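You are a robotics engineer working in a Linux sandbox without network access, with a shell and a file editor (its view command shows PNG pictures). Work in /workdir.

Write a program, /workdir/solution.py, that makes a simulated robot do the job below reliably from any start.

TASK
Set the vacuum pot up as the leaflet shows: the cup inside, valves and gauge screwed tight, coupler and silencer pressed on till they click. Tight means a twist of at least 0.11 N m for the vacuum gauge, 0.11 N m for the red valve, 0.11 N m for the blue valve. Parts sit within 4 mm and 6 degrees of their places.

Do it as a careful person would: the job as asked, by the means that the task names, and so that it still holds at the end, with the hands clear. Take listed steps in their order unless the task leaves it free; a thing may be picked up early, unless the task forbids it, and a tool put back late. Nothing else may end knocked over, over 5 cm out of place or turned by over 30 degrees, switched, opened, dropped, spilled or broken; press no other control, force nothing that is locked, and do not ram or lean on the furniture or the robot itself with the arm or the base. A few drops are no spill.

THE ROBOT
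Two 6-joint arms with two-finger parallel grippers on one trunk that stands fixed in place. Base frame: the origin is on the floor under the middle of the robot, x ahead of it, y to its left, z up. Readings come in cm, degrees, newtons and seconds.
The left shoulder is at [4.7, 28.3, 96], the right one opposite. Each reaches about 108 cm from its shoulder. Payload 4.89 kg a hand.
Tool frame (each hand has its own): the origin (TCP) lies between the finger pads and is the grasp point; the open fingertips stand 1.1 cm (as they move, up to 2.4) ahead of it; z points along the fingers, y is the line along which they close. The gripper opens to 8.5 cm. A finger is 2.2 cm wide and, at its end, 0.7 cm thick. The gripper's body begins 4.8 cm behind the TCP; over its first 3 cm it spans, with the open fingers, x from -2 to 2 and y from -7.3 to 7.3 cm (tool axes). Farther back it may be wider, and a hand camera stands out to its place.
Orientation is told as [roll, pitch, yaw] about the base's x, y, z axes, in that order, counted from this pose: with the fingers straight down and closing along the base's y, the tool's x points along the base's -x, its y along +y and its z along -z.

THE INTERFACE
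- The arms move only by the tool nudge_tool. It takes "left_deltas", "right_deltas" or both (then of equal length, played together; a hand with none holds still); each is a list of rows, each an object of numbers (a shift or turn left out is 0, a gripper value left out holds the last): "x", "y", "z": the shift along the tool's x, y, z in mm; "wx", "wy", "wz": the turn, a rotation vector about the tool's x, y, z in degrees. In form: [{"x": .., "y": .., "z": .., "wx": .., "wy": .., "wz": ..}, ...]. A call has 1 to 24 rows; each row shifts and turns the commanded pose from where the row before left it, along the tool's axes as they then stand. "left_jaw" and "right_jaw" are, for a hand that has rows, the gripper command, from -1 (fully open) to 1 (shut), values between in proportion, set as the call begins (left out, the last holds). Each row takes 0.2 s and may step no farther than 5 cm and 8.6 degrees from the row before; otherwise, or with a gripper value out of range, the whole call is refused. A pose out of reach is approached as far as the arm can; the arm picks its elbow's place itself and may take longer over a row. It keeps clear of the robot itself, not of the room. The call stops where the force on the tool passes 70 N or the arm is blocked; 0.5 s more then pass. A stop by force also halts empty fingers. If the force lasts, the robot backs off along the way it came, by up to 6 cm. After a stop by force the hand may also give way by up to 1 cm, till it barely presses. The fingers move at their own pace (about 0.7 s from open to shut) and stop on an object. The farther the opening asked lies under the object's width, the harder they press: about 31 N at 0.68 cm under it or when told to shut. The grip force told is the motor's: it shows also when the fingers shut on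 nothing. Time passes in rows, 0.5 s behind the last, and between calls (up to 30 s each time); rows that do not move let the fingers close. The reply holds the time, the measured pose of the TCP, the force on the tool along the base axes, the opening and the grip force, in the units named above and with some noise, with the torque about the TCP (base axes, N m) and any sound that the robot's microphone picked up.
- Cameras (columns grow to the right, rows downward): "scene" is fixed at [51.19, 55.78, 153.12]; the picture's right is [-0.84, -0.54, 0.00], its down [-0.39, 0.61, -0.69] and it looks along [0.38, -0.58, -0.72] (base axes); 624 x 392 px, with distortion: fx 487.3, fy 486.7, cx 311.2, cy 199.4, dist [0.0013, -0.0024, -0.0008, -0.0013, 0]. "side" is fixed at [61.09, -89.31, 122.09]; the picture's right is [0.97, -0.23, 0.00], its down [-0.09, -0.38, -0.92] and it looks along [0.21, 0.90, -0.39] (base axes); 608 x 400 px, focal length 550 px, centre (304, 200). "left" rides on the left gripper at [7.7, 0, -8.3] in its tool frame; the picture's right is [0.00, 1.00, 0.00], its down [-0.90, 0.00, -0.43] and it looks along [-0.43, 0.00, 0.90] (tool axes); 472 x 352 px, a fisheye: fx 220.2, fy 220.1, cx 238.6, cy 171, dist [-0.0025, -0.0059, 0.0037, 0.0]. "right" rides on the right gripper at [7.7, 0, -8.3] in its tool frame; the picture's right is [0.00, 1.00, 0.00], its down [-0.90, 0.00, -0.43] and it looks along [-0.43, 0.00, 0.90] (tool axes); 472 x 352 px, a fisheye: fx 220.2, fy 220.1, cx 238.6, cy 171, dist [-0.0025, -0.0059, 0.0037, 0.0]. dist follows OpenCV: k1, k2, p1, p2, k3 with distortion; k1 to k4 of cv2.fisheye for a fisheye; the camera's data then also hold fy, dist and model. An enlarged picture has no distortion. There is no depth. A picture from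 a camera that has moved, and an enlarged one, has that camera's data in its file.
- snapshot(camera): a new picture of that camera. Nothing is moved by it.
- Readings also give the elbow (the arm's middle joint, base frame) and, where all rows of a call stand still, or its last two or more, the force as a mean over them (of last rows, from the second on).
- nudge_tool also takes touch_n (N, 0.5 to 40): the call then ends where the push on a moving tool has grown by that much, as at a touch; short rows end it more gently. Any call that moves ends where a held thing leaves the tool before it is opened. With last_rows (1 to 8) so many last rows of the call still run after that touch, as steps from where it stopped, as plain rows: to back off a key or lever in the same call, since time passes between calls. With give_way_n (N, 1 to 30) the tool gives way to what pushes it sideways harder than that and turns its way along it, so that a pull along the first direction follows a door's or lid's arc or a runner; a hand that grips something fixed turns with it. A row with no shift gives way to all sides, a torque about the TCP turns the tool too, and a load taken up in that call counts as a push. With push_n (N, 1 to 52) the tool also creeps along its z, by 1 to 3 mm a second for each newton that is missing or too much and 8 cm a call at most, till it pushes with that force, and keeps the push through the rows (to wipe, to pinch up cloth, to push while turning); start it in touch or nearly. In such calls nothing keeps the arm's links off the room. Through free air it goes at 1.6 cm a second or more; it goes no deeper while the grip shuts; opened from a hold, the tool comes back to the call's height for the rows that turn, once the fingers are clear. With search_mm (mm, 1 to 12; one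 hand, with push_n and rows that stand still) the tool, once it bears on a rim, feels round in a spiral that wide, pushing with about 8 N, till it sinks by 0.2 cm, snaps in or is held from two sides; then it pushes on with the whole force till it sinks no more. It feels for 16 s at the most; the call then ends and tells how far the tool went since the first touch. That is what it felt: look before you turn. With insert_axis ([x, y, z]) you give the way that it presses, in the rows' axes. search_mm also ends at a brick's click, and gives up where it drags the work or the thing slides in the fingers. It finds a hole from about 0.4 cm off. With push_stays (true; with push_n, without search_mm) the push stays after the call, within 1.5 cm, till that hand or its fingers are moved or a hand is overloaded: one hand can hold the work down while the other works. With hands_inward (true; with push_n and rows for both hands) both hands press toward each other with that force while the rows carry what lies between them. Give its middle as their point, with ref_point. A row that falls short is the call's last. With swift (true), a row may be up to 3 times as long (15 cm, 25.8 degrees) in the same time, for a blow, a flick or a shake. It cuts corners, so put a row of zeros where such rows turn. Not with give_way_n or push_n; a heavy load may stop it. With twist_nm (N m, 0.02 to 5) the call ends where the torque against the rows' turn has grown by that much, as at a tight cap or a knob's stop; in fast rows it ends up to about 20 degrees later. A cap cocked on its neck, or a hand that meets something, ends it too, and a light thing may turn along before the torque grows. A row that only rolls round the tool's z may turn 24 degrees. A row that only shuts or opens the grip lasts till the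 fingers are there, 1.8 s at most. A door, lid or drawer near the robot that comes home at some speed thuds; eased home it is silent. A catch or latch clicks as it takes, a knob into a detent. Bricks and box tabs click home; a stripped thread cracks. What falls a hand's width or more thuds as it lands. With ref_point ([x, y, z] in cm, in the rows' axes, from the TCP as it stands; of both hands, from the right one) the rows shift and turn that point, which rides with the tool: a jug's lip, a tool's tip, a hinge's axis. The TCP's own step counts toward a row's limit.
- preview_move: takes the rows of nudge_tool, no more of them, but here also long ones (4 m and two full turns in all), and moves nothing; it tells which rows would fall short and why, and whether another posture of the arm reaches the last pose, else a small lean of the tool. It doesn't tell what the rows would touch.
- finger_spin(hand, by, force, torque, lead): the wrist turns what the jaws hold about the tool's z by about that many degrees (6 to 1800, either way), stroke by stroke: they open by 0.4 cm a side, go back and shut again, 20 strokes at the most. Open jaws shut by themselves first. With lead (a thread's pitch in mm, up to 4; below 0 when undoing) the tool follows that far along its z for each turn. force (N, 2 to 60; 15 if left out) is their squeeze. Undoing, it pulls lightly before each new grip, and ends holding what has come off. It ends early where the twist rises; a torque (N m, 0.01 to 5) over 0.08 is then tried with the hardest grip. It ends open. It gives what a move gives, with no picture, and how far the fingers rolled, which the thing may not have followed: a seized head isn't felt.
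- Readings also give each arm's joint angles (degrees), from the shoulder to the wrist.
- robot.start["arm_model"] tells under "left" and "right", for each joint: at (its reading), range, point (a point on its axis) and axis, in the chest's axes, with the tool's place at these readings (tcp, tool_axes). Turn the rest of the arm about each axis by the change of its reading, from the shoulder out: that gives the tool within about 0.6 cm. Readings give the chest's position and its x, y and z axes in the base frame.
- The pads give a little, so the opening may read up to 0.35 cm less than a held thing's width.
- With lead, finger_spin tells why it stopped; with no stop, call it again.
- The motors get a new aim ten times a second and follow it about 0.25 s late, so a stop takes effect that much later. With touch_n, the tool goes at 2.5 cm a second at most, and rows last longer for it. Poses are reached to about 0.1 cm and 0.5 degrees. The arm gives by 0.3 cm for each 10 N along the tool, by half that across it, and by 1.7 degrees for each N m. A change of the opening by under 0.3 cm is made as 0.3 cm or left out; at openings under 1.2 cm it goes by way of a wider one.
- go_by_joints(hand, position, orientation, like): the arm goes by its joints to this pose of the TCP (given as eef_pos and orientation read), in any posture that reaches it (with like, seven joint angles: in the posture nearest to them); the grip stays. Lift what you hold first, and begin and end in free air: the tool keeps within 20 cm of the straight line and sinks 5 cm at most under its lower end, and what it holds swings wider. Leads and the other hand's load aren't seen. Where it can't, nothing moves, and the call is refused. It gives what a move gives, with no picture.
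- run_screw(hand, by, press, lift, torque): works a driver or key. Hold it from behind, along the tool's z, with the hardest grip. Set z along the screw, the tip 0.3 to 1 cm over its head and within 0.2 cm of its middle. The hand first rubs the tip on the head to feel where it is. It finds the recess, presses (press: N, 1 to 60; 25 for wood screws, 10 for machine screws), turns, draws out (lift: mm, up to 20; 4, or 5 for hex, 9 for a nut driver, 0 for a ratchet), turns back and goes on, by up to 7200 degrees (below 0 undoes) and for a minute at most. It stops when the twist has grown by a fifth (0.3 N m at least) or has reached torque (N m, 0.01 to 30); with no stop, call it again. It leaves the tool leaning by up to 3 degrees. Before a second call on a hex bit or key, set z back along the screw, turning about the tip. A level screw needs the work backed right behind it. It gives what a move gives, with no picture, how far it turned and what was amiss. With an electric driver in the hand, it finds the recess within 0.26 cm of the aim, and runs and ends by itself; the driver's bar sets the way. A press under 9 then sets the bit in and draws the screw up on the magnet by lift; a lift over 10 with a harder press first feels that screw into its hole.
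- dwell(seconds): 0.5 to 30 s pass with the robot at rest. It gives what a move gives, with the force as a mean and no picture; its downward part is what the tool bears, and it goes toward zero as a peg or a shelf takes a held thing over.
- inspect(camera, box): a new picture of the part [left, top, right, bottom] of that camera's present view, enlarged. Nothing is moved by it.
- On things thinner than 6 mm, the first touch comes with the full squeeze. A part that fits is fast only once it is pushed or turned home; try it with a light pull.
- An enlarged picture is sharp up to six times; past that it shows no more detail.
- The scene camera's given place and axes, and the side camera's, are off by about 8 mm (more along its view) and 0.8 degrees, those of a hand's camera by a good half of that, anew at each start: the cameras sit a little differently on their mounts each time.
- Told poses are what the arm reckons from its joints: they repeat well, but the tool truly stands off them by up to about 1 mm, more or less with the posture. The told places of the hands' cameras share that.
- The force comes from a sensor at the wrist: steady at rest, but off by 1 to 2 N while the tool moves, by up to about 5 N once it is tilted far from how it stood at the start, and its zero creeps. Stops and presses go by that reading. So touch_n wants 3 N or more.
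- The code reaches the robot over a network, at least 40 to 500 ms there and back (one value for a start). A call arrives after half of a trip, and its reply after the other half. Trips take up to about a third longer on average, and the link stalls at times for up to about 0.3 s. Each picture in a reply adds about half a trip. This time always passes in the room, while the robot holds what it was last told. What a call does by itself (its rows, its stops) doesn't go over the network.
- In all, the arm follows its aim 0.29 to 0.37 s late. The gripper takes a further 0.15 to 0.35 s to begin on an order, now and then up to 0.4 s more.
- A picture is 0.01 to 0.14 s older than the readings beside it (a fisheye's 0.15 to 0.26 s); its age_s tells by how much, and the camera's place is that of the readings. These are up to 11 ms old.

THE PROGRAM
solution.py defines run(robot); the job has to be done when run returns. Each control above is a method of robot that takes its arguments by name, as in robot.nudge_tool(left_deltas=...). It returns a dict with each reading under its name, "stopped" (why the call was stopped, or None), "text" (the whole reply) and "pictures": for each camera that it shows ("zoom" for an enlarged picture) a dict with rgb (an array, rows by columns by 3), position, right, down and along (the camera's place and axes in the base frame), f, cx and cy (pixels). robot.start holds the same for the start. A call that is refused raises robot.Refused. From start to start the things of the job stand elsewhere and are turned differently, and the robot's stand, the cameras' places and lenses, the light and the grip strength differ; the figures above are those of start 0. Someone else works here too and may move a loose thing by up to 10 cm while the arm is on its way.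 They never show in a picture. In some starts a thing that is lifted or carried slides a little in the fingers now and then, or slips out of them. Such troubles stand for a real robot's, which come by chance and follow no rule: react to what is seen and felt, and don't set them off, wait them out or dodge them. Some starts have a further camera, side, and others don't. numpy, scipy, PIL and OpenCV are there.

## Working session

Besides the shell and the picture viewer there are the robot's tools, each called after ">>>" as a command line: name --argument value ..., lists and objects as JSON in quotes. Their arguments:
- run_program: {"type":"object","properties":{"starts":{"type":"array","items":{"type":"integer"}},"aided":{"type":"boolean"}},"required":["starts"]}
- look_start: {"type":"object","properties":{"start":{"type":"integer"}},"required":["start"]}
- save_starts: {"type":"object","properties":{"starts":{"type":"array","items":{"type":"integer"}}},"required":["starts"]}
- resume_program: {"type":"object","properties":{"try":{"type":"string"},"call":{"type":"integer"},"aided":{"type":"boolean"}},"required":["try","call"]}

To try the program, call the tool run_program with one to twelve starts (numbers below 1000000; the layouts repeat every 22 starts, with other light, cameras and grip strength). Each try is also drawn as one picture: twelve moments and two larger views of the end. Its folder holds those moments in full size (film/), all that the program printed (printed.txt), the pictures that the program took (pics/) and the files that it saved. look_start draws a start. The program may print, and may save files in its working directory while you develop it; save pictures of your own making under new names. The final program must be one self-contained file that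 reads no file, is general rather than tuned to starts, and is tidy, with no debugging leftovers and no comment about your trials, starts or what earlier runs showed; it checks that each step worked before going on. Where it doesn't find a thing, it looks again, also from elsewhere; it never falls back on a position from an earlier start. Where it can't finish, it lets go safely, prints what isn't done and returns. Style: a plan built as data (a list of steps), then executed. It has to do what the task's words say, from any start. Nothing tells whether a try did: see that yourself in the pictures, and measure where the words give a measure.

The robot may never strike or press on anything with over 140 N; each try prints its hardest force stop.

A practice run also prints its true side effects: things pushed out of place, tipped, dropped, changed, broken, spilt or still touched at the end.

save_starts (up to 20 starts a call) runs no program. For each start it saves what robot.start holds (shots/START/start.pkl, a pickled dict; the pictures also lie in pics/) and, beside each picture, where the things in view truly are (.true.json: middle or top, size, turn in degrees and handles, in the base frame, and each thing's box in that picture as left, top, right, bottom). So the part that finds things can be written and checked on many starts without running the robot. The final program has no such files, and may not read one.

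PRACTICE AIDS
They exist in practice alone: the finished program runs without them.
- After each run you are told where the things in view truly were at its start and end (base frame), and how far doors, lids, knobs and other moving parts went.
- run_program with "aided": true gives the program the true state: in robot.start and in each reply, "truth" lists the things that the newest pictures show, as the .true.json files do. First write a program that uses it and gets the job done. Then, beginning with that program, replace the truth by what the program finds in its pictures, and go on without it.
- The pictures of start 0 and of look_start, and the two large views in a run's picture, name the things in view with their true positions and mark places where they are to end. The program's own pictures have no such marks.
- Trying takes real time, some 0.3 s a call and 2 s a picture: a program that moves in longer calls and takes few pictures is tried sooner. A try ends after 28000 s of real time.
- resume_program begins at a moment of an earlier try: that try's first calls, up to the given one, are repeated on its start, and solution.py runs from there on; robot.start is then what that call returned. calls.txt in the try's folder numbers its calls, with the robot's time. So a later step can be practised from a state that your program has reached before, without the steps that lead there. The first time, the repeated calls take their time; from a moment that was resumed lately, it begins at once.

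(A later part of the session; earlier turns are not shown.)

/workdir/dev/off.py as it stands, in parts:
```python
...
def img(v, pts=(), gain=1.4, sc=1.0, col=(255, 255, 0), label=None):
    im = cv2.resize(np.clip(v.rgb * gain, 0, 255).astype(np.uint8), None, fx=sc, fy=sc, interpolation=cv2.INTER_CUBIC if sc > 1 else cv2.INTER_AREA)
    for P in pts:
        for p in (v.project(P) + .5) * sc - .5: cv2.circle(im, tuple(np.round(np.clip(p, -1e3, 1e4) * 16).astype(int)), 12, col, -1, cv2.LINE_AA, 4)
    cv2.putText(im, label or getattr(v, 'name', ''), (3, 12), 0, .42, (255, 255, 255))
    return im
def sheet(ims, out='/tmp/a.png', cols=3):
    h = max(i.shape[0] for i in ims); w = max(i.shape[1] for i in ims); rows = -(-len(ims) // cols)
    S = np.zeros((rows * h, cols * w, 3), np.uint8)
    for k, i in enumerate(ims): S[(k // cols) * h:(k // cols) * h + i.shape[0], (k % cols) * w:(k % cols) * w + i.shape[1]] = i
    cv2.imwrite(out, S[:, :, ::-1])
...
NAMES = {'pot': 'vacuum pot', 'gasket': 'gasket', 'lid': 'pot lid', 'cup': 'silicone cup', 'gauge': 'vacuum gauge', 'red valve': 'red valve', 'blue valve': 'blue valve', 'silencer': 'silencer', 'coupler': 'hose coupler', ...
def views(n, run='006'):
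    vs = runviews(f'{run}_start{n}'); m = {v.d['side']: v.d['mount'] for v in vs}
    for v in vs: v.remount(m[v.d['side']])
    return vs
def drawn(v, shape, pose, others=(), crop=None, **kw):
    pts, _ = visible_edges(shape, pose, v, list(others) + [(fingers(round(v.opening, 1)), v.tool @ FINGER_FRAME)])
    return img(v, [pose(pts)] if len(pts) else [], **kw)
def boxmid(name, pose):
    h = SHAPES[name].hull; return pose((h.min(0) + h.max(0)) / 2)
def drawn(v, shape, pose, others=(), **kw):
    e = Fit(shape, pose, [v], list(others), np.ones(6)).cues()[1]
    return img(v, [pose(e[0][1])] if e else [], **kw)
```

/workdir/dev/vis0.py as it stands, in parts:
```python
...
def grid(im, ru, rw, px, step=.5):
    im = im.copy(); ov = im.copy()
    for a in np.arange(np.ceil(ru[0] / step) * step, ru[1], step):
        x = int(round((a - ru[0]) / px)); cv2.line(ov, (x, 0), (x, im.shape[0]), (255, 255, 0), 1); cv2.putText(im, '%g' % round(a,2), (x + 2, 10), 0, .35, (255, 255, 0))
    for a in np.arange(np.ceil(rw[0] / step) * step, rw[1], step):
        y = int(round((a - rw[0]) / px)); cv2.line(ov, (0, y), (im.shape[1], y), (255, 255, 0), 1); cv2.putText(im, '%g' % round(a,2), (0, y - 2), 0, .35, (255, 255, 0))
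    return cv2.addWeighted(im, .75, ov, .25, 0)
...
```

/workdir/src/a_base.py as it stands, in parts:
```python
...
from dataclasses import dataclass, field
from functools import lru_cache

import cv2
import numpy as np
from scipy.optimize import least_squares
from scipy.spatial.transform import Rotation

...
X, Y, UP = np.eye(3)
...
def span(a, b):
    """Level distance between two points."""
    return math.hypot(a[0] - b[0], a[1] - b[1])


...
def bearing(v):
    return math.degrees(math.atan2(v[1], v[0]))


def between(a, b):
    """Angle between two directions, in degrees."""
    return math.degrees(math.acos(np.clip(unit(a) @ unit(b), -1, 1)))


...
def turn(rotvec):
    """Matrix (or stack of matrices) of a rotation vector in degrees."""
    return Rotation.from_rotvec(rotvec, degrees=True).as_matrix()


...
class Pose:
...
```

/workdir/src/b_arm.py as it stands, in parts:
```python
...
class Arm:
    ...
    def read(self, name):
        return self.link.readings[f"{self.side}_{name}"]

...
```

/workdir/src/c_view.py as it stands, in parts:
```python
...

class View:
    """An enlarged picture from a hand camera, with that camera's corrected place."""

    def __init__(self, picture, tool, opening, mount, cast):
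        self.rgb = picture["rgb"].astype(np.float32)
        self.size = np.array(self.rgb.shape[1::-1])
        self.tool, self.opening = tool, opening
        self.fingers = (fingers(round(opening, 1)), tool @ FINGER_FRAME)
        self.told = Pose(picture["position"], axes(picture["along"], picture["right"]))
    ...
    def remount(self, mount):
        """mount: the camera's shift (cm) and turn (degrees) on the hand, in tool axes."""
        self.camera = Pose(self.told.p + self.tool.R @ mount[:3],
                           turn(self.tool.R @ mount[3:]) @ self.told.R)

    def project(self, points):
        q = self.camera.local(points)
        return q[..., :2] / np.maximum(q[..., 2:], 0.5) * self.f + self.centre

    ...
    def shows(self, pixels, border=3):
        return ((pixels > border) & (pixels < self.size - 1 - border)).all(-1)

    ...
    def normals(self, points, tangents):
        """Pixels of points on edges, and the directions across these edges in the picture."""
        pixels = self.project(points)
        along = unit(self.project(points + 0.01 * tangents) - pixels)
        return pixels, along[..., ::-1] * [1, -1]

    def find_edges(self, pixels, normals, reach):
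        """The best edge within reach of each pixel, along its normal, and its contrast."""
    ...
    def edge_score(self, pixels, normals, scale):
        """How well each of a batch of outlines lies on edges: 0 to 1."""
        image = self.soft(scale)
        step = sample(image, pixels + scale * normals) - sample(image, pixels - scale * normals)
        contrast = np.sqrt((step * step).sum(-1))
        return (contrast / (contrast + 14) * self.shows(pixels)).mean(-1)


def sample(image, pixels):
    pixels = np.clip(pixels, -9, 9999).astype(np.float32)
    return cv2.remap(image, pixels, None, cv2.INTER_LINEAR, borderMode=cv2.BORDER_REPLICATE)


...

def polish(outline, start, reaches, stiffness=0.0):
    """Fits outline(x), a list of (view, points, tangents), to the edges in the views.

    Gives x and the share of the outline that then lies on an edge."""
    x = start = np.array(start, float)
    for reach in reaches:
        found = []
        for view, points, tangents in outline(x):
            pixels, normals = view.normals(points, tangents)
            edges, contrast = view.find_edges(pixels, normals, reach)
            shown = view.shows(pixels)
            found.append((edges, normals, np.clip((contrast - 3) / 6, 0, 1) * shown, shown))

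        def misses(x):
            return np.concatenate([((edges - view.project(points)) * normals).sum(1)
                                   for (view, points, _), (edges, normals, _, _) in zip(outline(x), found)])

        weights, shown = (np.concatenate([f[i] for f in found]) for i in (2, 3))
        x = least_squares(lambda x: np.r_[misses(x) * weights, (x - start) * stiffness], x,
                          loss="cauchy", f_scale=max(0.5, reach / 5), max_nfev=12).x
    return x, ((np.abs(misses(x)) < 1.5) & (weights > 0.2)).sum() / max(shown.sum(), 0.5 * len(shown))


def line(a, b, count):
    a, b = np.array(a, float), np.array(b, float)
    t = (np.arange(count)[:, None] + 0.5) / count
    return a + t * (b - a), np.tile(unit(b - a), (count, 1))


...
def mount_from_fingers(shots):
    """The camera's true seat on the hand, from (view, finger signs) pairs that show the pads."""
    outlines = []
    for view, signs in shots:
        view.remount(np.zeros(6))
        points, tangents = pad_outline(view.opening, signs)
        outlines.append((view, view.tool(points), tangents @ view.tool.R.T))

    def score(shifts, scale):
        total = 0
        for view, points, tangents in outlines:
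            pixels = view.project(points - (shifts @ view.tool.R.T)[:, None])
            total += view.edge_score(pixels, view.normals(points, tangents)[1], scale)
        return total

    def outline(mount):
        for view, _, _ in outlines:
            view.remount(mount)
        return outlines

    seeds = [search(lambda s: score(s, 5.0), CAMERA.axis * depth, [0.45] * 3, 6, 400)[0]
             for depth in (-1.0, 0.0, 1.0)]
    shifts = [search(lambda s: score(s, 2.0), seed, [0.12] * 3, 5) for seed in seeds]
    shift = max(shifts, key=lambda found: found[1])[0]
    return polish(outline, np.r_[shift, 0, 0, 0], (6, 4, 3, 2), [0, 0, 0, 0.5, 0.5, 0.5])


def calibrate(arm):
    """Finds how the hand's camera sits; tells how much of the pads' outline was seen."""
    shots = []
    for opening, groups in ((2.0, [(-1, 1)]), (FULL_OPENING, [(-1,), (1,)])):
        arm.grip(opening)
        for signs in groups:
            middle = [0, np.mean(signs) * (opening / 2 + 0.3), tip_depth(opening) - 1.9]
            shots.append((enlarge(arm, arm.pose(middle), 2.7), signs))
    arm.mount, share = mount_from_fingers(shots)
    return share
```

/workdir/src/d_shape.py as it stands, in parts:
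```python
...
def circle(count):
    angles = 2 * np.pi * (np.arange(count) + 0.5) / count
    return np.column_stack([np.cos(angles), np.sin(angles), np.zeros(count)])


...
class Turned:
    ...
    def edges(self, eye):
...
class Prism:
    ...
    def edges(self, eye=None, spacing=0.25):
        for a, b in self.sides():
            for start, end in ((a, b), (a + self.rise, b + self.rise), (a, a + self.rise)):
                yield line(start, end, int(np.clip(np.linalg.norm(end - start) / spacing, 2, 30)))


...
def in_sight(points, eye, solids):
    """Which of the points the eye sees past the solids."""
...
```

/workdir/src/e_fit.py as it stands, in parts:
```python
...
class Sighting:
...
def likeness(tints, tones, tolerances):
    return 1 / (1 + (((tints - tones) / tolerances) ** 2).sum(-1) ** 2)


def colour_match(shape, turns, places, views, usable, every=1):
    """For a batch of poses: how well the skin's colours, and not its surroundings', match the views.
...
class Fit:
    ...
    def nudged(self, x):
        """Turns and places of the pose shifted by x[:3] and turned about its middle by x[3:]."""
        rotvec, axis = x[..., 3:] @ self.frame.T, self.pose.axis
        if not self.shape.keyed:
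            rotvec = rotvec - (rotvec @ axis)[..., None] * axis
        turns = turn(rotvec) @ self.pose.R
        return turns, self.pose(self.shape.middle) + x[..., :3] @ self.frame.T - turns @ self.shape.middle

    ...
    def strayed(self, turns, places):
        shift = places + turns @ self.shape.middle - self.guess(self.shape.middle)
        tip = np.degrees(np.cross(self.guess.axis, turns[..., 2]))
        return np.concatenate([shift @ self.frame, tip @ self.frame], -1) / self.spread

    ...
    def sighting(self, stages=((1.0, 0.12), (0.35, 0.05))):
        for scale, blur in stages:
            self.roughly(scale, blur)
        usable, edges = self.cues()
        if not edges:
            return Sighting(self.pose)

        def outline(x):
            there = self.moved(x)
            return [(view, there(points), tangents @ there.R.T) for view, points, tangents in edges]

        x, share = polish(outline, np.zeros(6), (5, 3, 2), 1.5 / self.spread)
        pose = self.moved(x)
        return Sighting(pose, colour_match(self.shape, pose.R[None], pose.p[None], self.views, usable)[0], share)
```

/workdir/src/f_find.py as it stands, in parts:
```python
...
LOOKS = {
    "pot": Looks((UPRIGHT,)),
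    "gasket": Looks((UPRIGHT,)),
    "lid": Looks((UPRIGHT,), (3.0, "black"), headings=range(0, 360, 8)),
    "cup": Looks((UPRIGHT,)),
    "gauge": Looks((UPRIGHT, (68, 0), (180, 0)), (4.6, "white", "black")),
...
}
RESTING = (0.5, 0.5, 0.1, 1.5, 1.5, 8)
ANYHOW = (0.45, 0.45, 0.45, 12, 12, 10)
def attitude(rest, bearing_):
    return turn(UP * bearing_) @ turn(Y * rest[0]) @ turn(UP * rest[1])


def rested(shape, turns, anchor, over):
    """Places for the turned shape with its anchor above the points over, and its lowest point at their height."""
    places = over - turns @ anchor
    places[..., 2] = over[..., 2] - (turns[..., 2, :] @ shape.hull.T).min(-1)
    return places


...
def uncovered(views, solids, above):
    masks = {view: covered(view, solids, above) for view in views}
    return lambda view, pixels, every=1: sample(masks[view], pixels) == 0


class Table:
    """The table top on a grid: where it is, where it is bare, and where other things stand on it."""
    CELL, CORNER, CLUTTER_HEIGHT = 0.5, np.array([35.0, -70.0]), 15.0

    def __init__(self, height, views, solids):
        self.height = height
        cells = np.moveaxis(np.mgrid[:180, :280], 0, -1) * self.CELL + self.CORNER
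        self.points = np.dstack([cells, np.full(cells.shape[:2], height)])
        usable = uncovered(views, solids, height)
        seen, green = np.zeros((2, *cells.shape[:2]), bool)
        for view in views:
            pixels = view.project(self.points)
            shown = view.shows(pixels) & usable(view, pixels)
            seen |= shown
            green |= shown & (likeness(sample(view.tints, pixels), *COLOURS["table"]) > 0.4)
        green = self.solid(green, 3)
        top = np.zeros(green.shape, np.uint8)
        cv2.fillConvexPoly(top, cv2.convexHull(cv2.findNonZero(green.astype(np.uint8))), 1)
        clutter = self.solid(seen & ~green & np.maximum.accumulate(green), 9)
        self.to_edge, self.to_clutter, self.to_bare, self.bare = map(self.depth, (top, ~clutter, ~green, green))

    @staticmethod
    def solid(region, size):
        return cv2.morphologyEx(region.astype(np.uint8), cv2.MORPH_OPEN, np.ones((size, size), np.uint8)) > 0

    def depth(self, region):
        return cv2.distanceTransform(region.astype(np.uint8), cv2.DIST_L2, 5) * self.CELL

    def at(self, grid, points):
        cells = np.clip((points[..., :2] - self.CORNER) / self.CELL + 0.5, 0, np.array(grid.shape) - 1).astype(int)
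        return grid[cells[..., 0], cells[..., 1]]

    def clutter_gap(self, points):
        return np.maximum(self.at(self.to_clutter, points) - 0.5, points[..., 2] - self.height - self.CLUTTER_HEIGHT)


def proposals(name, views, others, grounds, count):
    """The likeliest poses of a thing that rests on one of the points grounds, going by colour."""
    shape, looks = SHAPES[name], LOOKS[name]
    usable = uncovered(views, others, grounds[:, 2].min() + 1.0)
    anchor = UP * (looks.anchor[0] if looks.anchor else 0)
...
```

```bash
cd /workdir && python - <<'EOF'
s=open('src/f_find.py').read()
a=s.index('class Table:')
s=s[:a]+'''class Table:
    """The table top on a grid: where it is, where it is bare, and where other things stand on it."""
    CELL, CORNER, CLUTTER_HEIGHT = 0.5, np.array([35.0, -70.0]), 15.0

    def __init__(self, height, views, solids):
        self.height = height
        cells = np.moveaxis(np.mgrid[:180, :280], 0, -1) * self.CELL + self.CORNER
        self.points = np.dstack([cells, np.full(cells.shape[:2], height)])
        usable = uncovered(views, solids, height)
        seen, green = np.zeros((2, *cells.shape[:2]), bool)
        for view in views:
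            pixels = view.project(self.points)
            shown = view.shows(pixels) & usable(view, pixels)
            seen |= shown
            green |= shown & (likeness(sample(view.tints, pixels), *COLOURS["table"]) > 0.4)
        self.green = self.solid(green, 3)
        top = np.zeros(green.shape, np.uint8)
        cv2.fillConvexPoly(top, cv2.convexHull(cv2.findNonZero(self.green.astype(np.uint8))), 1)
        clutter = self.solid(seen & ~self.green & np.maximum.accumulate(self.green), 9)
        self.to_edge, self.to_clutter, self.bare = map(self.depth, (top, ~clutter, self.green))

    @staticmethod
    def solid(region, size):
        return cv2.morphologyEx(region.astype(np.uint8), cv2.MORPH_OPEN, np.ones((size, size), np.uint8)) > 0

    def depth(self, region):
        return cv2.distanceTransform(region.astype(np.uint8), cv2.DIST_L2, 5) * self.CELL

    def at(self, grid, points):
        cells = np.clip((points[..., :2] - self.CORNER) / self.CELL + 0.5, 0, np.array(grid.shape) - 1).astype(int)
        return grid[cells[..., 0], cells[..., 1]]

    def openness(self, points, radius):
        """The share of bare table on a ring round each point."""
        return self.at(self.green, points[:, None] + radius * circle(16)).mean(1)

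    def clutter_gap(self, points):
        return np.maximum(self.at(self.to_clutter, points) - 0.5, points[..., 2] - self.height - self.CLUTTER_HEIGHT)


def anchor_match(looks, points, views, usable):
    """How well the colours at these points suit the thing's anchor."""
    total, seen = np.zeros((2, len(points)))
    for view in views:
        pixels = view.project(points[:, None])
        shown, tints = (view.shows(pixels) & usable(view, pixels))[:, 0], sample(view.tints, pixels)[:, 0]
        total += shown * np.max([likeness(tints, *COLOURS[colour]) for colour in looks.anchor[1:]], 0)
        seen += shown
    return total / (seen + 0.2)


def outline_match(shape, turns, places, views):
    """For a batch of poses that are all tilted alike: how well their outline from above lies on edges."""
    eye = shape.middle + 40 * turns[0, 2]
    points, tangents = shape.edges(eye)
    seen = in_sight(points, eye, [(shape, Pose(np.zeros(3)))])
    points, tangents = points[seen] @ np.swapaxes(turns, 1, 2) + places[:, None], tangents[seen] @ np.swapaxes(turns, 1, 2)
    total, shown = np.zeros((2, len(places)))
    for view in views:
        pixels, across = view.normals(points, tangents)
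        total += view.edge_score(pixels, across, 6 if shape.radius > 5 else 3)
        shown += view.shows(pixels).mean(1)
    return total / np.maximum(shown, 0.6)


def proposals(name, views, others, grounds, odds):
    """The likeliest poses of a thing that rests on one of the points grounds, each with its odds."""
    shape, looks = SHAPES[name], LOOKS[name]
    usable = uncovered(views, others, grounds[:, 2].min() + 1.0)
    anchor = UP * (looks.anchor[0] if looks.anchor else 0)
    found = []
    for rest in looks.rests:
        turns = np.array([attitude(rest, h) for h in (looks.headings if shape.keyed or rest[0] % 180 else [0])])
        where = np.arange(len(grounds))
        if looks.anchor:
            hint = anchor_match(looks, rested(shape, turns[0], anchor, grounds) + turns[0] @ anchor, views, usable)
            where = np.argsort(-hint * (odds + 0.2))[:min(500, max(1, (hint > 0.25).sum()))]
        turns, where = np.repeat(turns, len(where), 0), np.tile(where, len(turns))
        places = rested(shape, turns, anchor, grounds[where])
        colours = colour_match(shape, turns, places, views, usable, every=4)
        best = np.argsort(-colours - 0.4 * odds[where])[:400]
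        scores = colours[best] + 0.4 * odds[where[best]] + outline_match(shape, turns[best], places[best], views)
        found += [(score, Pose(places[k], turns[k])) for score, k in zip(scores, best) if colours[k] > 0.15]
    chosen = []
    for _, pose in sorted(found, key=lambda pair: -pair[0]):
        if all(span(pose(shape.middle), other(shape.middle)) > max(2, shape.radius / 2)
               or between(pose.axis, other.axis) > 60 for other in chosen):
            chosen.append(pose)
            yield pose


def best_views(views, shape, pose, count=3):
    """Of each camera place the view that shows the thing best, and of these the sharpest."""
    middle, best = pose(shape.middle), {}
    for view in sorted(views, key=lambda view: -np.abs(view.project(middle) - view.centre).max()):
        if view.shows(view.project(middle), -view.pixels(shape.radius / 3, middle)):
            best[tuple(view.tool.p.round())] = view
    return sorted(best.values(), key=lambda view: -view.pixels(1, middle))[:count]


class Scene:
    """What is known of the table and of the things. mounted: those that have been put on the pot."""

    def __init__(self, table):
        self.table, self.poses, self.mounted = table, {}, ["pot"]

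    def solids(self, *without):
        return [(SHAPES[name], pose) for name, pose in self.poses.items() if name not in without]

    def ground(self, name, points):
        """The points, dropped onto the table or the board."""
        points = points * [1, 1, 0] + UP * self.table.height
        if name != "board" and "board" in self.poses:
            points[:, 2] += 0.9 * (gap(points + 0.4 * UP, [(SHAPES["board"], self.poses["board"])]) < 0)
        return points

    def resting(self, name, pose, views, level=None):
        """The best fit among the poses near this one in which the thing is at rest."""
        shape = SHAPES[name]
        turns = np.array([attitude(rest, bearing(pose.axis if rest[0] % 180 else pose.R[:, 0]))
                          for rest in LOOKS[name].rests])
        turns = turns[turns[..., 2] @ pose.axis > 0.8]
        if not len(turns):
            return Sighting(pose)
        over = np.tile(pose(shape.middle), (len(turns), 1))
        places = rested(shape, turns, shape.middle, over * [1, 1, 0] + level * UP if level else self.ground(name, over))
        k = colour_match(shape, turns, places, views, lambda *_: True).argmax()
        return Fit(shape, Pose(places[k], turns[k]), views, self.solids(name), RESTING).sighting()

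    def refit(self, name, pose, views, level=None, enough=CLEAR):
        """The thing's pose near a guess, at rest if that fits about as well as any other way."""
        resting = self.resting(name, pose, views, level)
        if resting.worth >= enough:
            return resting
        loose = Fit(SHAPES[name], pose, views, self.solids(name), ANYHOW).sighting()
        return loose if loose.worth > resting.worth + 0.07 else resting

    def search(self, name, views, level=None):
        """Looks for a thing all over the table, where it was last seen first."""
        shape, table = SHAPES[name], self.table
        step = 2 if shape.radius > 4 else 1
        grounds = self.ground(name, table.points[::step, ::step][table.to_edge[::step, ::step] > 0])
        odds = table.openness(grounds, min(shape.radius, 9) + 1.5)
        grounds, odds = grounds[odds > 0.15], odds[odds > 0.15]
        if level:
            grounds[:, 2] = level
        guesses = islice(proposals(name, views, self.solids(name), grounds, odds), 4)
        best = Sighting(None)
        for guess in chain([self.poses[name]] if name in self.poses else [], guesses):
            shown = best_views(views, shape, guess)
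            best = max(best, self.refit(name, guess, shown, level) if shown else best, key=lambda s: s.worth)
            if best.worth >= CLEAR:
                break
        return best
'''
s=s.replace('RESTING = (','CLEAR = 1.35\nRESTING = (')
s=s.replace('''    places = over - turns @ anchor
    places[..., 2] = over[..., 2] - (turns[..., 2, :] @ shape.hull.T).min(-1)''','''    places = over - turns @ anchor
    places[:, 2] = over[:, 2] - (turns.reshape(-1, 3, 3)[0, 2] @ shape.hull.T).min()''') if False else s
open('src/f_find.py','w').write(s)
s=open('src/a_base.py').read()
s=s.replace('from functools import lru_cache\n','from functools import lru_cache\nfrom itertools import chain, islice, product\n')
open('src/a_base.py','w').write(s)
EOF
cat > dev/t4.py <<'EOF'
from off import *
for n in map(int,sys.argv[1:]):
    vs=[v for v in views(n) if v.name.endswith('sur')]; T=vs[-1].d['truth']
    t0=time.time(); sc=Scene(Table(74.0,vs,[])); out=[]
    for name in LOOKS:
        s=sc.search(name,vs); t=T[NAMES[name]]; c=np.array(t['centre'])
        if s.pose is None: out.append(name+' NONE'); continue
        sc.poses[name]=s.pose; e=np.linalg.norm(boxmid(name,s.pose)-c)
        out.append('%s e%.2f t%d %.2f+%.2f%s'%(name[:4],e,abs(between(s.pose.axis,UP)-t['tilt']),s.colour,s.outline,' BAD' if e>.5 else ''))
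    print(n,'%.0fs'%(time.time()-t0),' | '.join(out),flush=True)
    table=Table(74.0,vs,sc.solids())
    im=np.zeros((180,280,3),np.uint8); im[table.to_edge>0]=80; im[table.bare>0]=(0,160,0); im[table.to_clutter==0]=(200,0,0); cv2.imwrite(f'/tmp/map{n}.png',im[::-1,::-1,::-1])
EOF
cd dev && export OMP_NUM_THREADS=1 && (python t4.py 0 1 2 3 4 > /tmp/o1 2>&1 & python t4.py 5 6 7 8 9 > /tmp/o2 2>&1; wait; cat /tmp/o1 /tmp/o2); python -c "
from off import *
sheet([cv2.imread(f'/tmp/map{n}.png')[:,:,::-1] for n in range(10)],cols=4)"
```

```text
0 14s pot e0.05 t0 0.99+0.99 | gask e0.08 t2 0.71+0.98 | lid e0.04 t0 0.64+0.89 | cup e0.10 t0 0.96+0.92 | gaug e0.72 t6 0.76+0.68 BAD | boar e0.10 t4 0.93+0.93 | red  e0.16 t6 0.60+0.80 | blue e0.12 t0 0.64+0.82 | sile e0.71 t5 0.80+0.92 BAD | coup e0.95 t4 0.81+0.81 BAD
1 22s pot e29.47 t3 0.85+0.50 BAD | gask e0.14 t1 0.67+0.98 | lid e0.16 t0 0.74+0.80 | cup e0.07 t0 0.93+0.92 | gaug e50.67 t0 0.81+0.51 BAD | boar e0.17 t1 0.84+0.80 | red  e0.13 t0 0.54+0.75 | blue e0.10 t0 0.58+0.78 | sile e0.24 t2 0.77+0.92 | coup e0.23 t0 0.72+0.72
2 18s pot e0.04 t0 0.92+0.99 | gask e0.33 t2 0.78+0.95 | lid e0.06 t0 0.64+0.91 | cup e0.29 t0 0.96+0.81 | gaug e3.74 t6 0.82+0.82 BAD | boar e0.08 t1 0.94+0.99 | red  e0.29 t1 0.63+0.91 | blue e1.39 t4 0.51+0.75 BAD | sile e0.24 t9 0.77+0.78 | coup e0.08 t0 0.78+0.77
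3 21s pot e0.18 t0 0.97+0.97 | gask e0.25 t1 0.81+0.79 | lid e0.16 t0 0.65+0.94 | cup e0.16 t0 0.93+0.91 | gaug e0.13 t3 0.80+0.69 | boar e0.39 t0 0.84+0.95 | red  e0.24 t0 0.53+0.76 | blue e1.06 t2 0.63+0.84 BAD | sile e0.22 t1 0.75+0.95 | coup e0.25 t2 0.73+0.76
4 20s pot e0.06 t0 0.92+0.93 | gask e0.27 t1 0.67+0.98 | lid e0.24 t0 0.66+0.90 | cup e0.12 t0 0.96+0.91 | gaug e0.11 t3 0.77+0.65 | boar e0.23 t0 0.90+0.86 | red  e0.75 t1 0.68+0.88 BAD | blue e0.06 t0 0.58+0.71 | sile e0.20 t0 0.72+0.95 | coup e0.27 t2 0.76+0.77
5 21s pot e0.31 t0 0.99+0.79 | gask e0.15 t0 0.69+0.92 | lid e0.11 t0 0.60+0.86 | cup e0.19 t0 0.96+0.88 | gaug e0.39 t0 0.76+0.74 | boar e0.05 t5 0.93+0.91 | red  e0.19 t1 0.56+0.78 | blue e0.28 t0 0.58+0.76 | sile e0.04 t1 0.83+0.83 | coup e0.15 t4 0.74+0.68
6 13s pot e0.20 t0 0.99+0.96 | gask e0.27 t3 0.79+0.97 | lid e0.17 t0 0.56+0.84 | cup e0.15 t0 0.84+0.89 | gaug e1.52 t8 0.82+0.66 BAD | boar e0.47 t0 0.95+0.91 | red  e1.25 t2 0.61+0.87 BAD | blue e0.19 t0 0.61+0.82 | sile e0.18 t3 0.84+0.95 | coup e1.87 t7 0.82+0.80 BAD
7 16s pot e0.24 t0 0.87+0.98 | gask e0.25 t2 0.72+1.00 | lid e0.13 t1 0.57+0.89 | cup e0.11 t0 0.96+0.91 | gaug e53.28 t68 0.93+0.43 BAD | boar e0.08 t0 0.87+0.85 | red  e0.71 t0 0.59+0.80 BAD | blue e0.12 t0 0.58+0.82 | sile e0.08 t2 0.69+0.91 | coup e0.10 t1 0.71+0.70
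8 21s pot e0.04 t0 0.99+0.97 | gask e0.20 t0 0.68+0.90 | lid e0.03 t0 0.63+0.89 | cup e0.11 t0 0.94+0.88 | gaug e0.30 t6 0.74+0.66 | boar e5.47 t5 0.71+0.69 BAD | red  e0.07 t0 0.57+0.76 | blue e0.25 t1 0.64+0.82 | sile e0.15 t0 0.74+0.91 | coup e1.53 t75 0.74+0.70 BAD
9 21s pot e26.33 t1 0.89+0.47 BAD | gask e0.29 t1 0.74+0.99 | lid e0.15 t0 0.59+0.92 | cup e0.22 t0 0.94+0.92 | gaug e3.06 t1 0.80+0.85 BAD | boar e0.19 t2 0.89+0.71 | red  e0.17 t1 0.60+0.86 | blue e0.54 t2 0.52+0.65 BAD | sile e0.10 t0 0.79+0.92 | coup e58.40 t30 0.72+0.44 BAD
```

View /tmp/a.png

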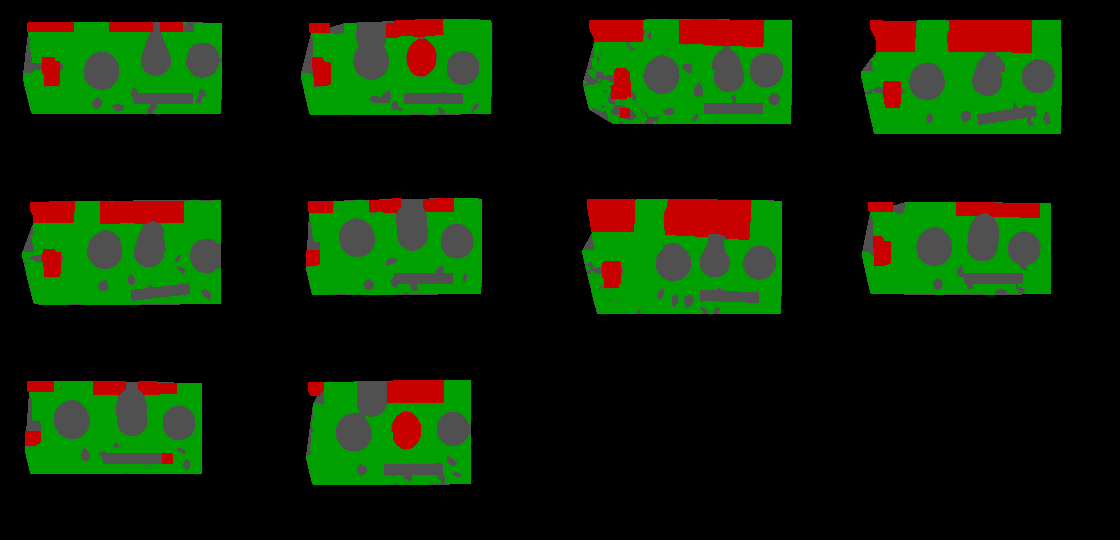

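```bash
cd /workdir/dev && cat > t3.py <<'EOF'
from off import *
ims=[]
for n,name in ((1,'pot'),(9,'pot'),(8,'board'),(9,'coupler'),(7,'gauge')):
    vs=[v for v in views(n) if v.name.endswith('sur')]; t=vs[-1].d['truth'][NAMES[name]]; S=SHAPES[name]
    P=Pose([*t['centre'][:2],t['foot_top_z'][0]],turn(UP*t['yaw'])); tb=Table(74.,vs,[])
    bv=best_views(vs,S,P)
    print(n,name,t['centre'],t['tilt'],colour_match(S,P.R[None],P.p[None],vs,uncovered(vs,[],75),4),outline_match(S,P.R[None],P.p[None],vs),tb.openness(P.p[None],min(S.radius,9)+1.5),len(bv))
    ims.append(drawn(bv[0],S,P,sc=.8))
vs=[v for v in views(2) if v.name.endswith('sur')]; ims.append(img(vs[2],sc=.8))
sheet(ims,cols=3)
EOF
python t3.py
```

```text
1 pot [90.0, -0.4, 78.2] 0 [0.765] [0.58] [0.75] 2
9 pot [85.3, 5.6, 78.2] 0 [0.802] [0.629] [0.812] 2
8 board [75.3, -2.0, 74.9] 0 [0.817] [0.637] [0.5] 2
9 coupler [65.7, 5.8, 75.0] 90 [0.343] [0.49] [0.5] 2
7 gauge [71.6, 4.5, 76.7] 0 [0.755] [0.858] [0.438] 2
```

View /tmp/a.png

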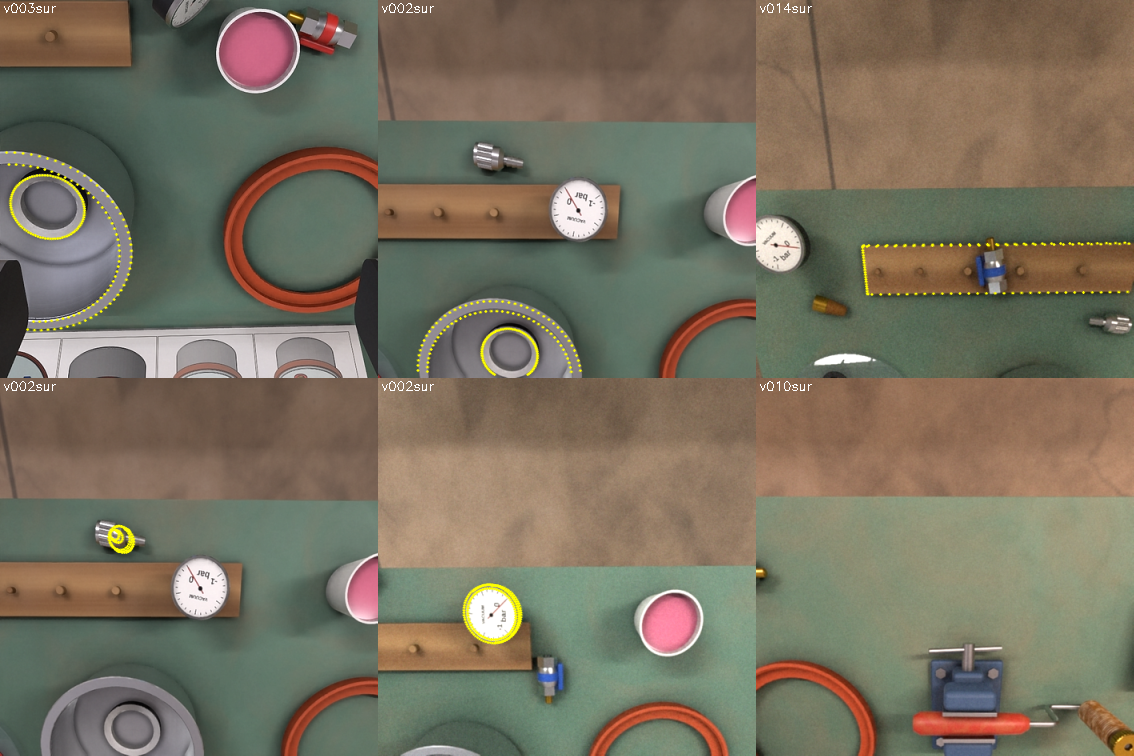

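```bash
cd /workdir && python - <<'EOF'
s=open('src/c_view.py').read()
a=s.index('def polish('); b=s.index('def line(')
s=s[:a]+'''def polish(outline, start, reaches, prior):
    """Fits outline(x), a list of (view, points, tangents), to the edges in the views.

    prior(x) gives further misses, which are to stay small too. Returns x and the share of the
    outline that then lies on an edge."""
    x = np.array(start, float)
    for reach in reaches:
        found = []
        for view, points, tangents in outline(x):
            pixels, normals = view.normals(points, tangents)
            edges, contrast = view.find_edges(pixels, normals, reach)
            shown = view.shows(pixels)
            found.append((edges, normals, np.clip((contrast - 3) / 6, 0, 1) * shown, shown))

        def misses(x):
            return np.concatenate([((edges - view.project(points)) * normals).sum(1)
                                   for (view, points, _), (edges, normals, _, _) in zip(outline(x), found)])

        clear, shown = (np.concatenate([f[i] for f in found]) for i in (2, 3))
        now, own = misses(x), prior(x)
        steps = 1e-3 * np.eye(len(x))
        slopes = np.column_stack([np.r_[misses(x + step) - now, prior(x + step) - own] for step in steps]) / 1e-3
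        change = np.zeros(len(x))
        for _ in range(8):
            left = now + slopes[:len(now)] @ change
            trust = clear * math.sqrt(INDEPENDENT_EDGES / len(now)) / np.hypot(1, left / max(0.6, reach / 4))
            weights = np.r_[trust, np.ones(len(own))]
            change = np.linalg.lstsq(slopes * weights[:, None], -np.r_[now, own] * weights, rcond=None)[0]
        x = x + change
    return x, ((np.abs(misses(x)) < 1.5) & (clear > 0.2)).sum() / max(shown.sum(), 0.5 * len(shown))


'''+s[b:]
s=s.replace('''return polish(outline, np.r_[shift, 0, 0, 0], (6, 4, 3, 2), [0, 0, 0, 0.5, 0.5, 0.5])''','''return polish(outline, np.r_[shift, 0, 0, 0], (6, 4, 3, 2, 2), lambda mount: 0.2 * mount)''')
s=s.replace('''class View:''','''INDEPENDENT_EDGES = 30


class View:''')
s=s.replace('''def calibrate(arm):
    """Finds how the hand's camera sits; tells how much of the pads' outline was seen."""
''','''def colour_cast(view):
    """How the colours of a view that shows the table differ from the usual ones."""
    tints, (tone, tolerance) = view.tints[::4, ::4].reshape(-1, 3), COLOURS["table"]
    middle = np.array(tone)
    for _ in range(3):
        middle = np.median(tints[np.argsort(-likeness(tints, middle, tolerance))[:len(tints) // 4]], 0)
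    return middle - tone


def calibrate(arm):
    """Finds how the hand's camera sits; tells how much of the pads' outline was seen."""
''')
open('src/c_view.py','w').write(s)
s=open('src/a_base.py').read()
s=s.replace('from scipy.optimize import least_squares\n','')
open('src/a_base.py','w').write(s)
s=open('src/e_fit.py').read()
s=s.replace("x, share = polish(outline, np.zeros(6), (5, 3, 2), 1.5 / self.spread)","x, share = polish(outline, np.zeros(6), (5, 3, 2), lambda x: np.r_[self.strayed(*self.nudged(x)), 0.3 * x / self.spread])")
open('src/e_fit.py','w').write(s)
s=open('src/f_find.py').read()
s=s.replace('''        clutter = self.solid(seen & ~self.green & np.maximum.accumulate(self.green), 9)
''','''        strange = ~self.green & np.maximum.accumulate(self.green)
        clutter = self.solid(strange & seen, 9) | self.solid(strange & ~known, 17)
''')
s=s.replace('''        seen, green = np.zeros((2, *cells.shape[:2]), bool)
''','''        seen, known, green = np.zeros((3, *cells.shape[:2]), bool)
''')
s=s.replace('''            seen |= shown
''','''            seen |= shown
            known |= view.shows(pixels) & ~shown
''')
s=s.replace('''        self.to_edge, self.to_clutter, self.bare = map(self.depth, (top, ~clutter, self.green))''','''        self.to_edge, self.to_clutter, self.bare = map(self.depth, (top, ~clutter, self.green))
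        self.out_of_bounds = self.solid(strange & (seen | ~known), 17) | (top == 0)''')
s=s.replace("clutter = self.solid(strange & seen, 9) | self.solid(strange & ~known, 17)","clutter = self.solid(strange & seen, 9)")
s=s.replace('''        grounds = self.ground(name, table.points[::step, ::step][table.to_edge[::step, ::step] > 0])''','''        allowed = table.to_edge > 0 if shape.radius > 5 else ~table.out_of_bounds
        grounds = self.ground(name, table.points[::step, ::step][allowed[::step, ::step]])''')
s=s.replace("RESTING = (0.5, 0.5, 0.1, 1.5, 1.5, 8)","RESTING = (0.5, 0.5, 0.08, 0.7, 0.7, 8)")
s=s.replace("return loose if loose.worth > resting.worth + 0.07 else resting","return loose if loose.worth > resting.worth + (0.07 if len(views) > 1 else 0.3) else resting")
open('src/f_find.py','w').write(s)
s=open('dev/off.py').read()
s=s.replace('''    for v in vs: v.remount(m[v.d['side']])
''','''    for v in vs: v.remount(m[v.d['side']])
    if run == '006':
        for side in m:
            c = colour_cast([v for v in vs if v.d['side'] == side and v.name.endswith('sur')][1])
            for v in vs:
                if v.d['side'] == side: v.tints -= np.float32(c); v.cast = c
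''')
open('dev/off.py','w').write(s)
s=open('dev/t4.py').read()
s=s.replace("        s=sc.search(","        if name=='cup': sc.table=Table(74.,vs,sc.solids())\n        s=sc.search(").replace("print(n,","print(n,vs[0].cast.round(2),vs[-1].cast.round(2),")
open('dev/t4.py','w').write(s)
EOF
cd dev && export OMP_NUM_THREADS=1 && (python t4.py 0 1 2 3 4 > /tmp/o1 2>&1 & python t4.py 5 6 7 8 9 > /tmp/o2 2>&1; wait; cat /tmp/o1 /tmp/o2)
```

```text
0 [-0.01 -0.01  0.08] [-0.02 -0.02  0.  ] 14s pot e0.04 t0 0.98+0.99 | gask e0.07 t0 0.68+0.97 | lid e0.03 t0 0.64+0.88 | cup e0.08 t0 0.95+0.92 | gaug e0.92 t0 0.73+0.62 BAD | boar e0.06 t0 0.93+0.93 | red  e0.19 t9 0.59+0.80 | blue e0.12 t0 0.65+0.83 | sile e0.09 t7 0.77+0.91 | coup e0.18 t0 0.80+0.73
1 [0.   0.06 0.09] [-0.01  0.01  0.07] 25s pot e0.11 t0 0.93+0.84 | gask e0.17 t0 0.65+0.93 | lid e0.17 t0 0.74+0.81 | cup e0.04 t0 0.94+0.91 | gaug e0.12 t0 0.62+0.67 | boar e0.16 t0 0.85+0.82 | red  e0.16 t0 0.58+0.76 | blue e0.11 t0 0.58+0.75 | sile e0.26 t7 0.77+0.92 | coup e0.20 t0 0.75+0.74
2 [ 0.06 -0.02  0.37] [-0.01  0.02  0.07] 19s pot e0.03 t0 0.97+0.99 | gask e0.22 t0 0.67+0.93 | lid e0.06 t0 0.63+0.91 | cup e0.27 t0 0.90+0.85 | gaug e0.42 t0 0.80+0.52 | boar e0.08 t0 0.96+0.99 | red  e0.22 t0 0.64+0.89 | blue e0.29 t0 0.50+0.72 | sile e0.20 t8 0.75+0.74 | coup e0.21 t4 0.79+0.73
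3 [-0.01 -0.01  0.22] [-0.   -0.02  0.1 ] 14s pot e0.14 t0 0.95+0.99 | gask e0.26 t0 0.80+0.80 | lid e0.04 t0 0.66+0.94 | cup e0.08 t0 0.91+0.91 | gaug e0.09 t0 0.76+0.66 | boar e0.05 t0 0.83+0.94 | red  e0.23 t0 0.54+0.75 | blue e0.05 t0 0.63+0.74 | sile e0.24 t0 0.73+0.95 | coup e0.22 t4 0.74+0.72
4 [-0.01  0.01  0.15] [-0.01  0.02  0.18] 18s pot e0.07 t0 0.98+0.94 | gask e0.10 t0 0.63+0.98 | lid e0.19 t0 0.67+0.91 | cup e0.07 t0 0.95+0.92 | gaug e0.07 t0 0.72+0.67 | boar e0.15 t0 0.91+0.89 | red  e0.09 t0 0.68+0.82 | blue e0.10 t0 0.58+0.70 | sile e0.25 t7 0.73+0.83 | coup e0.19 t0 0.78+0.76
5 [ 0.01 -0.02  0.13] [ 0.02 -0.04  0.08] 24s pot e0.08 t0 0.98+0.70 | gask e0.12 t0 0.68+0.92 | lid e0.11 t0 0.61+0.86 | cup e0.04 t0 0.94+0.87 | gaug e0.43 t5 0.70+0.70 | boar e0.08 t0 0.92+0.92 | red  e0.21 t1 0.56+0.75 | blue e0.28 t0 0.58+0.77 | sile e0.08 t7 0.79+0.86 | coup e0.09 t0 0.74+0.70
6 [ 0.03 -0.03  0.07] [ 0.02 -0.01 -0.04] 16s pot e0.17 t0 0.96+0.95 | gask e0.23 t0 0.75+0.90 | lid e0.18 t0 0.56+0.81 | cup e0.14 t0 0.84+0.90 | gaug e0.89 t0 0.87+0.63 BAD | boar e0.17 t0 0.92+0.86 | red  e0.24 t0 0.55+0.76 | blue e0.19 t0 0.62+0.79 | sile e0.21 t7 0.83+0.94 | coup e0.07 t0 0.76+0.61
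7 [-0.01  0.01  0.23] [-0.    0.03  0.01] 14s pot e0.15 t0 0.96+0.98 | gask e0.06 t0 0.68+0.99 | lid e0.03 t0 0.56+0.84 | cup e0.05 t0 0.95+0.91 | gaug e0.10 t0 0.77+0.68 | boar e0.06 t0 0.93+0.86 | red  e0.07 t0 0.60+0.83 | blue e0.13 t0 0.59+0.76 | sile e0.13 t7 0.73+0.81 | coup e0.10 t0 0.74+0.72
8 [-0.   -0.04 -0.03] [ 0.02 -0.02  0.02] 22s pot e0.04 t0 0.96+0.96 | gask e0.05 t0 0.73+0.89 | lid e0.02 t0 0.64+0.89 | cup e0.10 t0 0.96+0.87 | gaug e0.14 t0 0.74+0.73 | boar e5.52 t0 0.71+0.60 BAD | red  e0.16 t4 0.58+0.73 | blue e0.08 t0 0.62+0.76 | sile e0.07 t7 0.72+0.81 | coup e1.49 t75 0.75+0.73 BAD
9 [-0.01  0.05  0.15] [ 0.03  0.02 -0.05] 18s pot e0.19 t0 0.98+0.98 | gask e0.24 t0 0.72+0.99 | lid e0.05 t0 0.60+0.93 | cup e0.18 t0 0.93+0.92 | gaug e0.90 t0 0.78+0.68 BAD | boar e0.12 t0 0.93+0.72 | red  e0.05 t0 0.61+0.84 | blue e0.53 t0 0.46+0.52 BAD | sile e0.12 t7 0.76+0.81 | coup e58.23 t0 0.66+0.48 BAD
```

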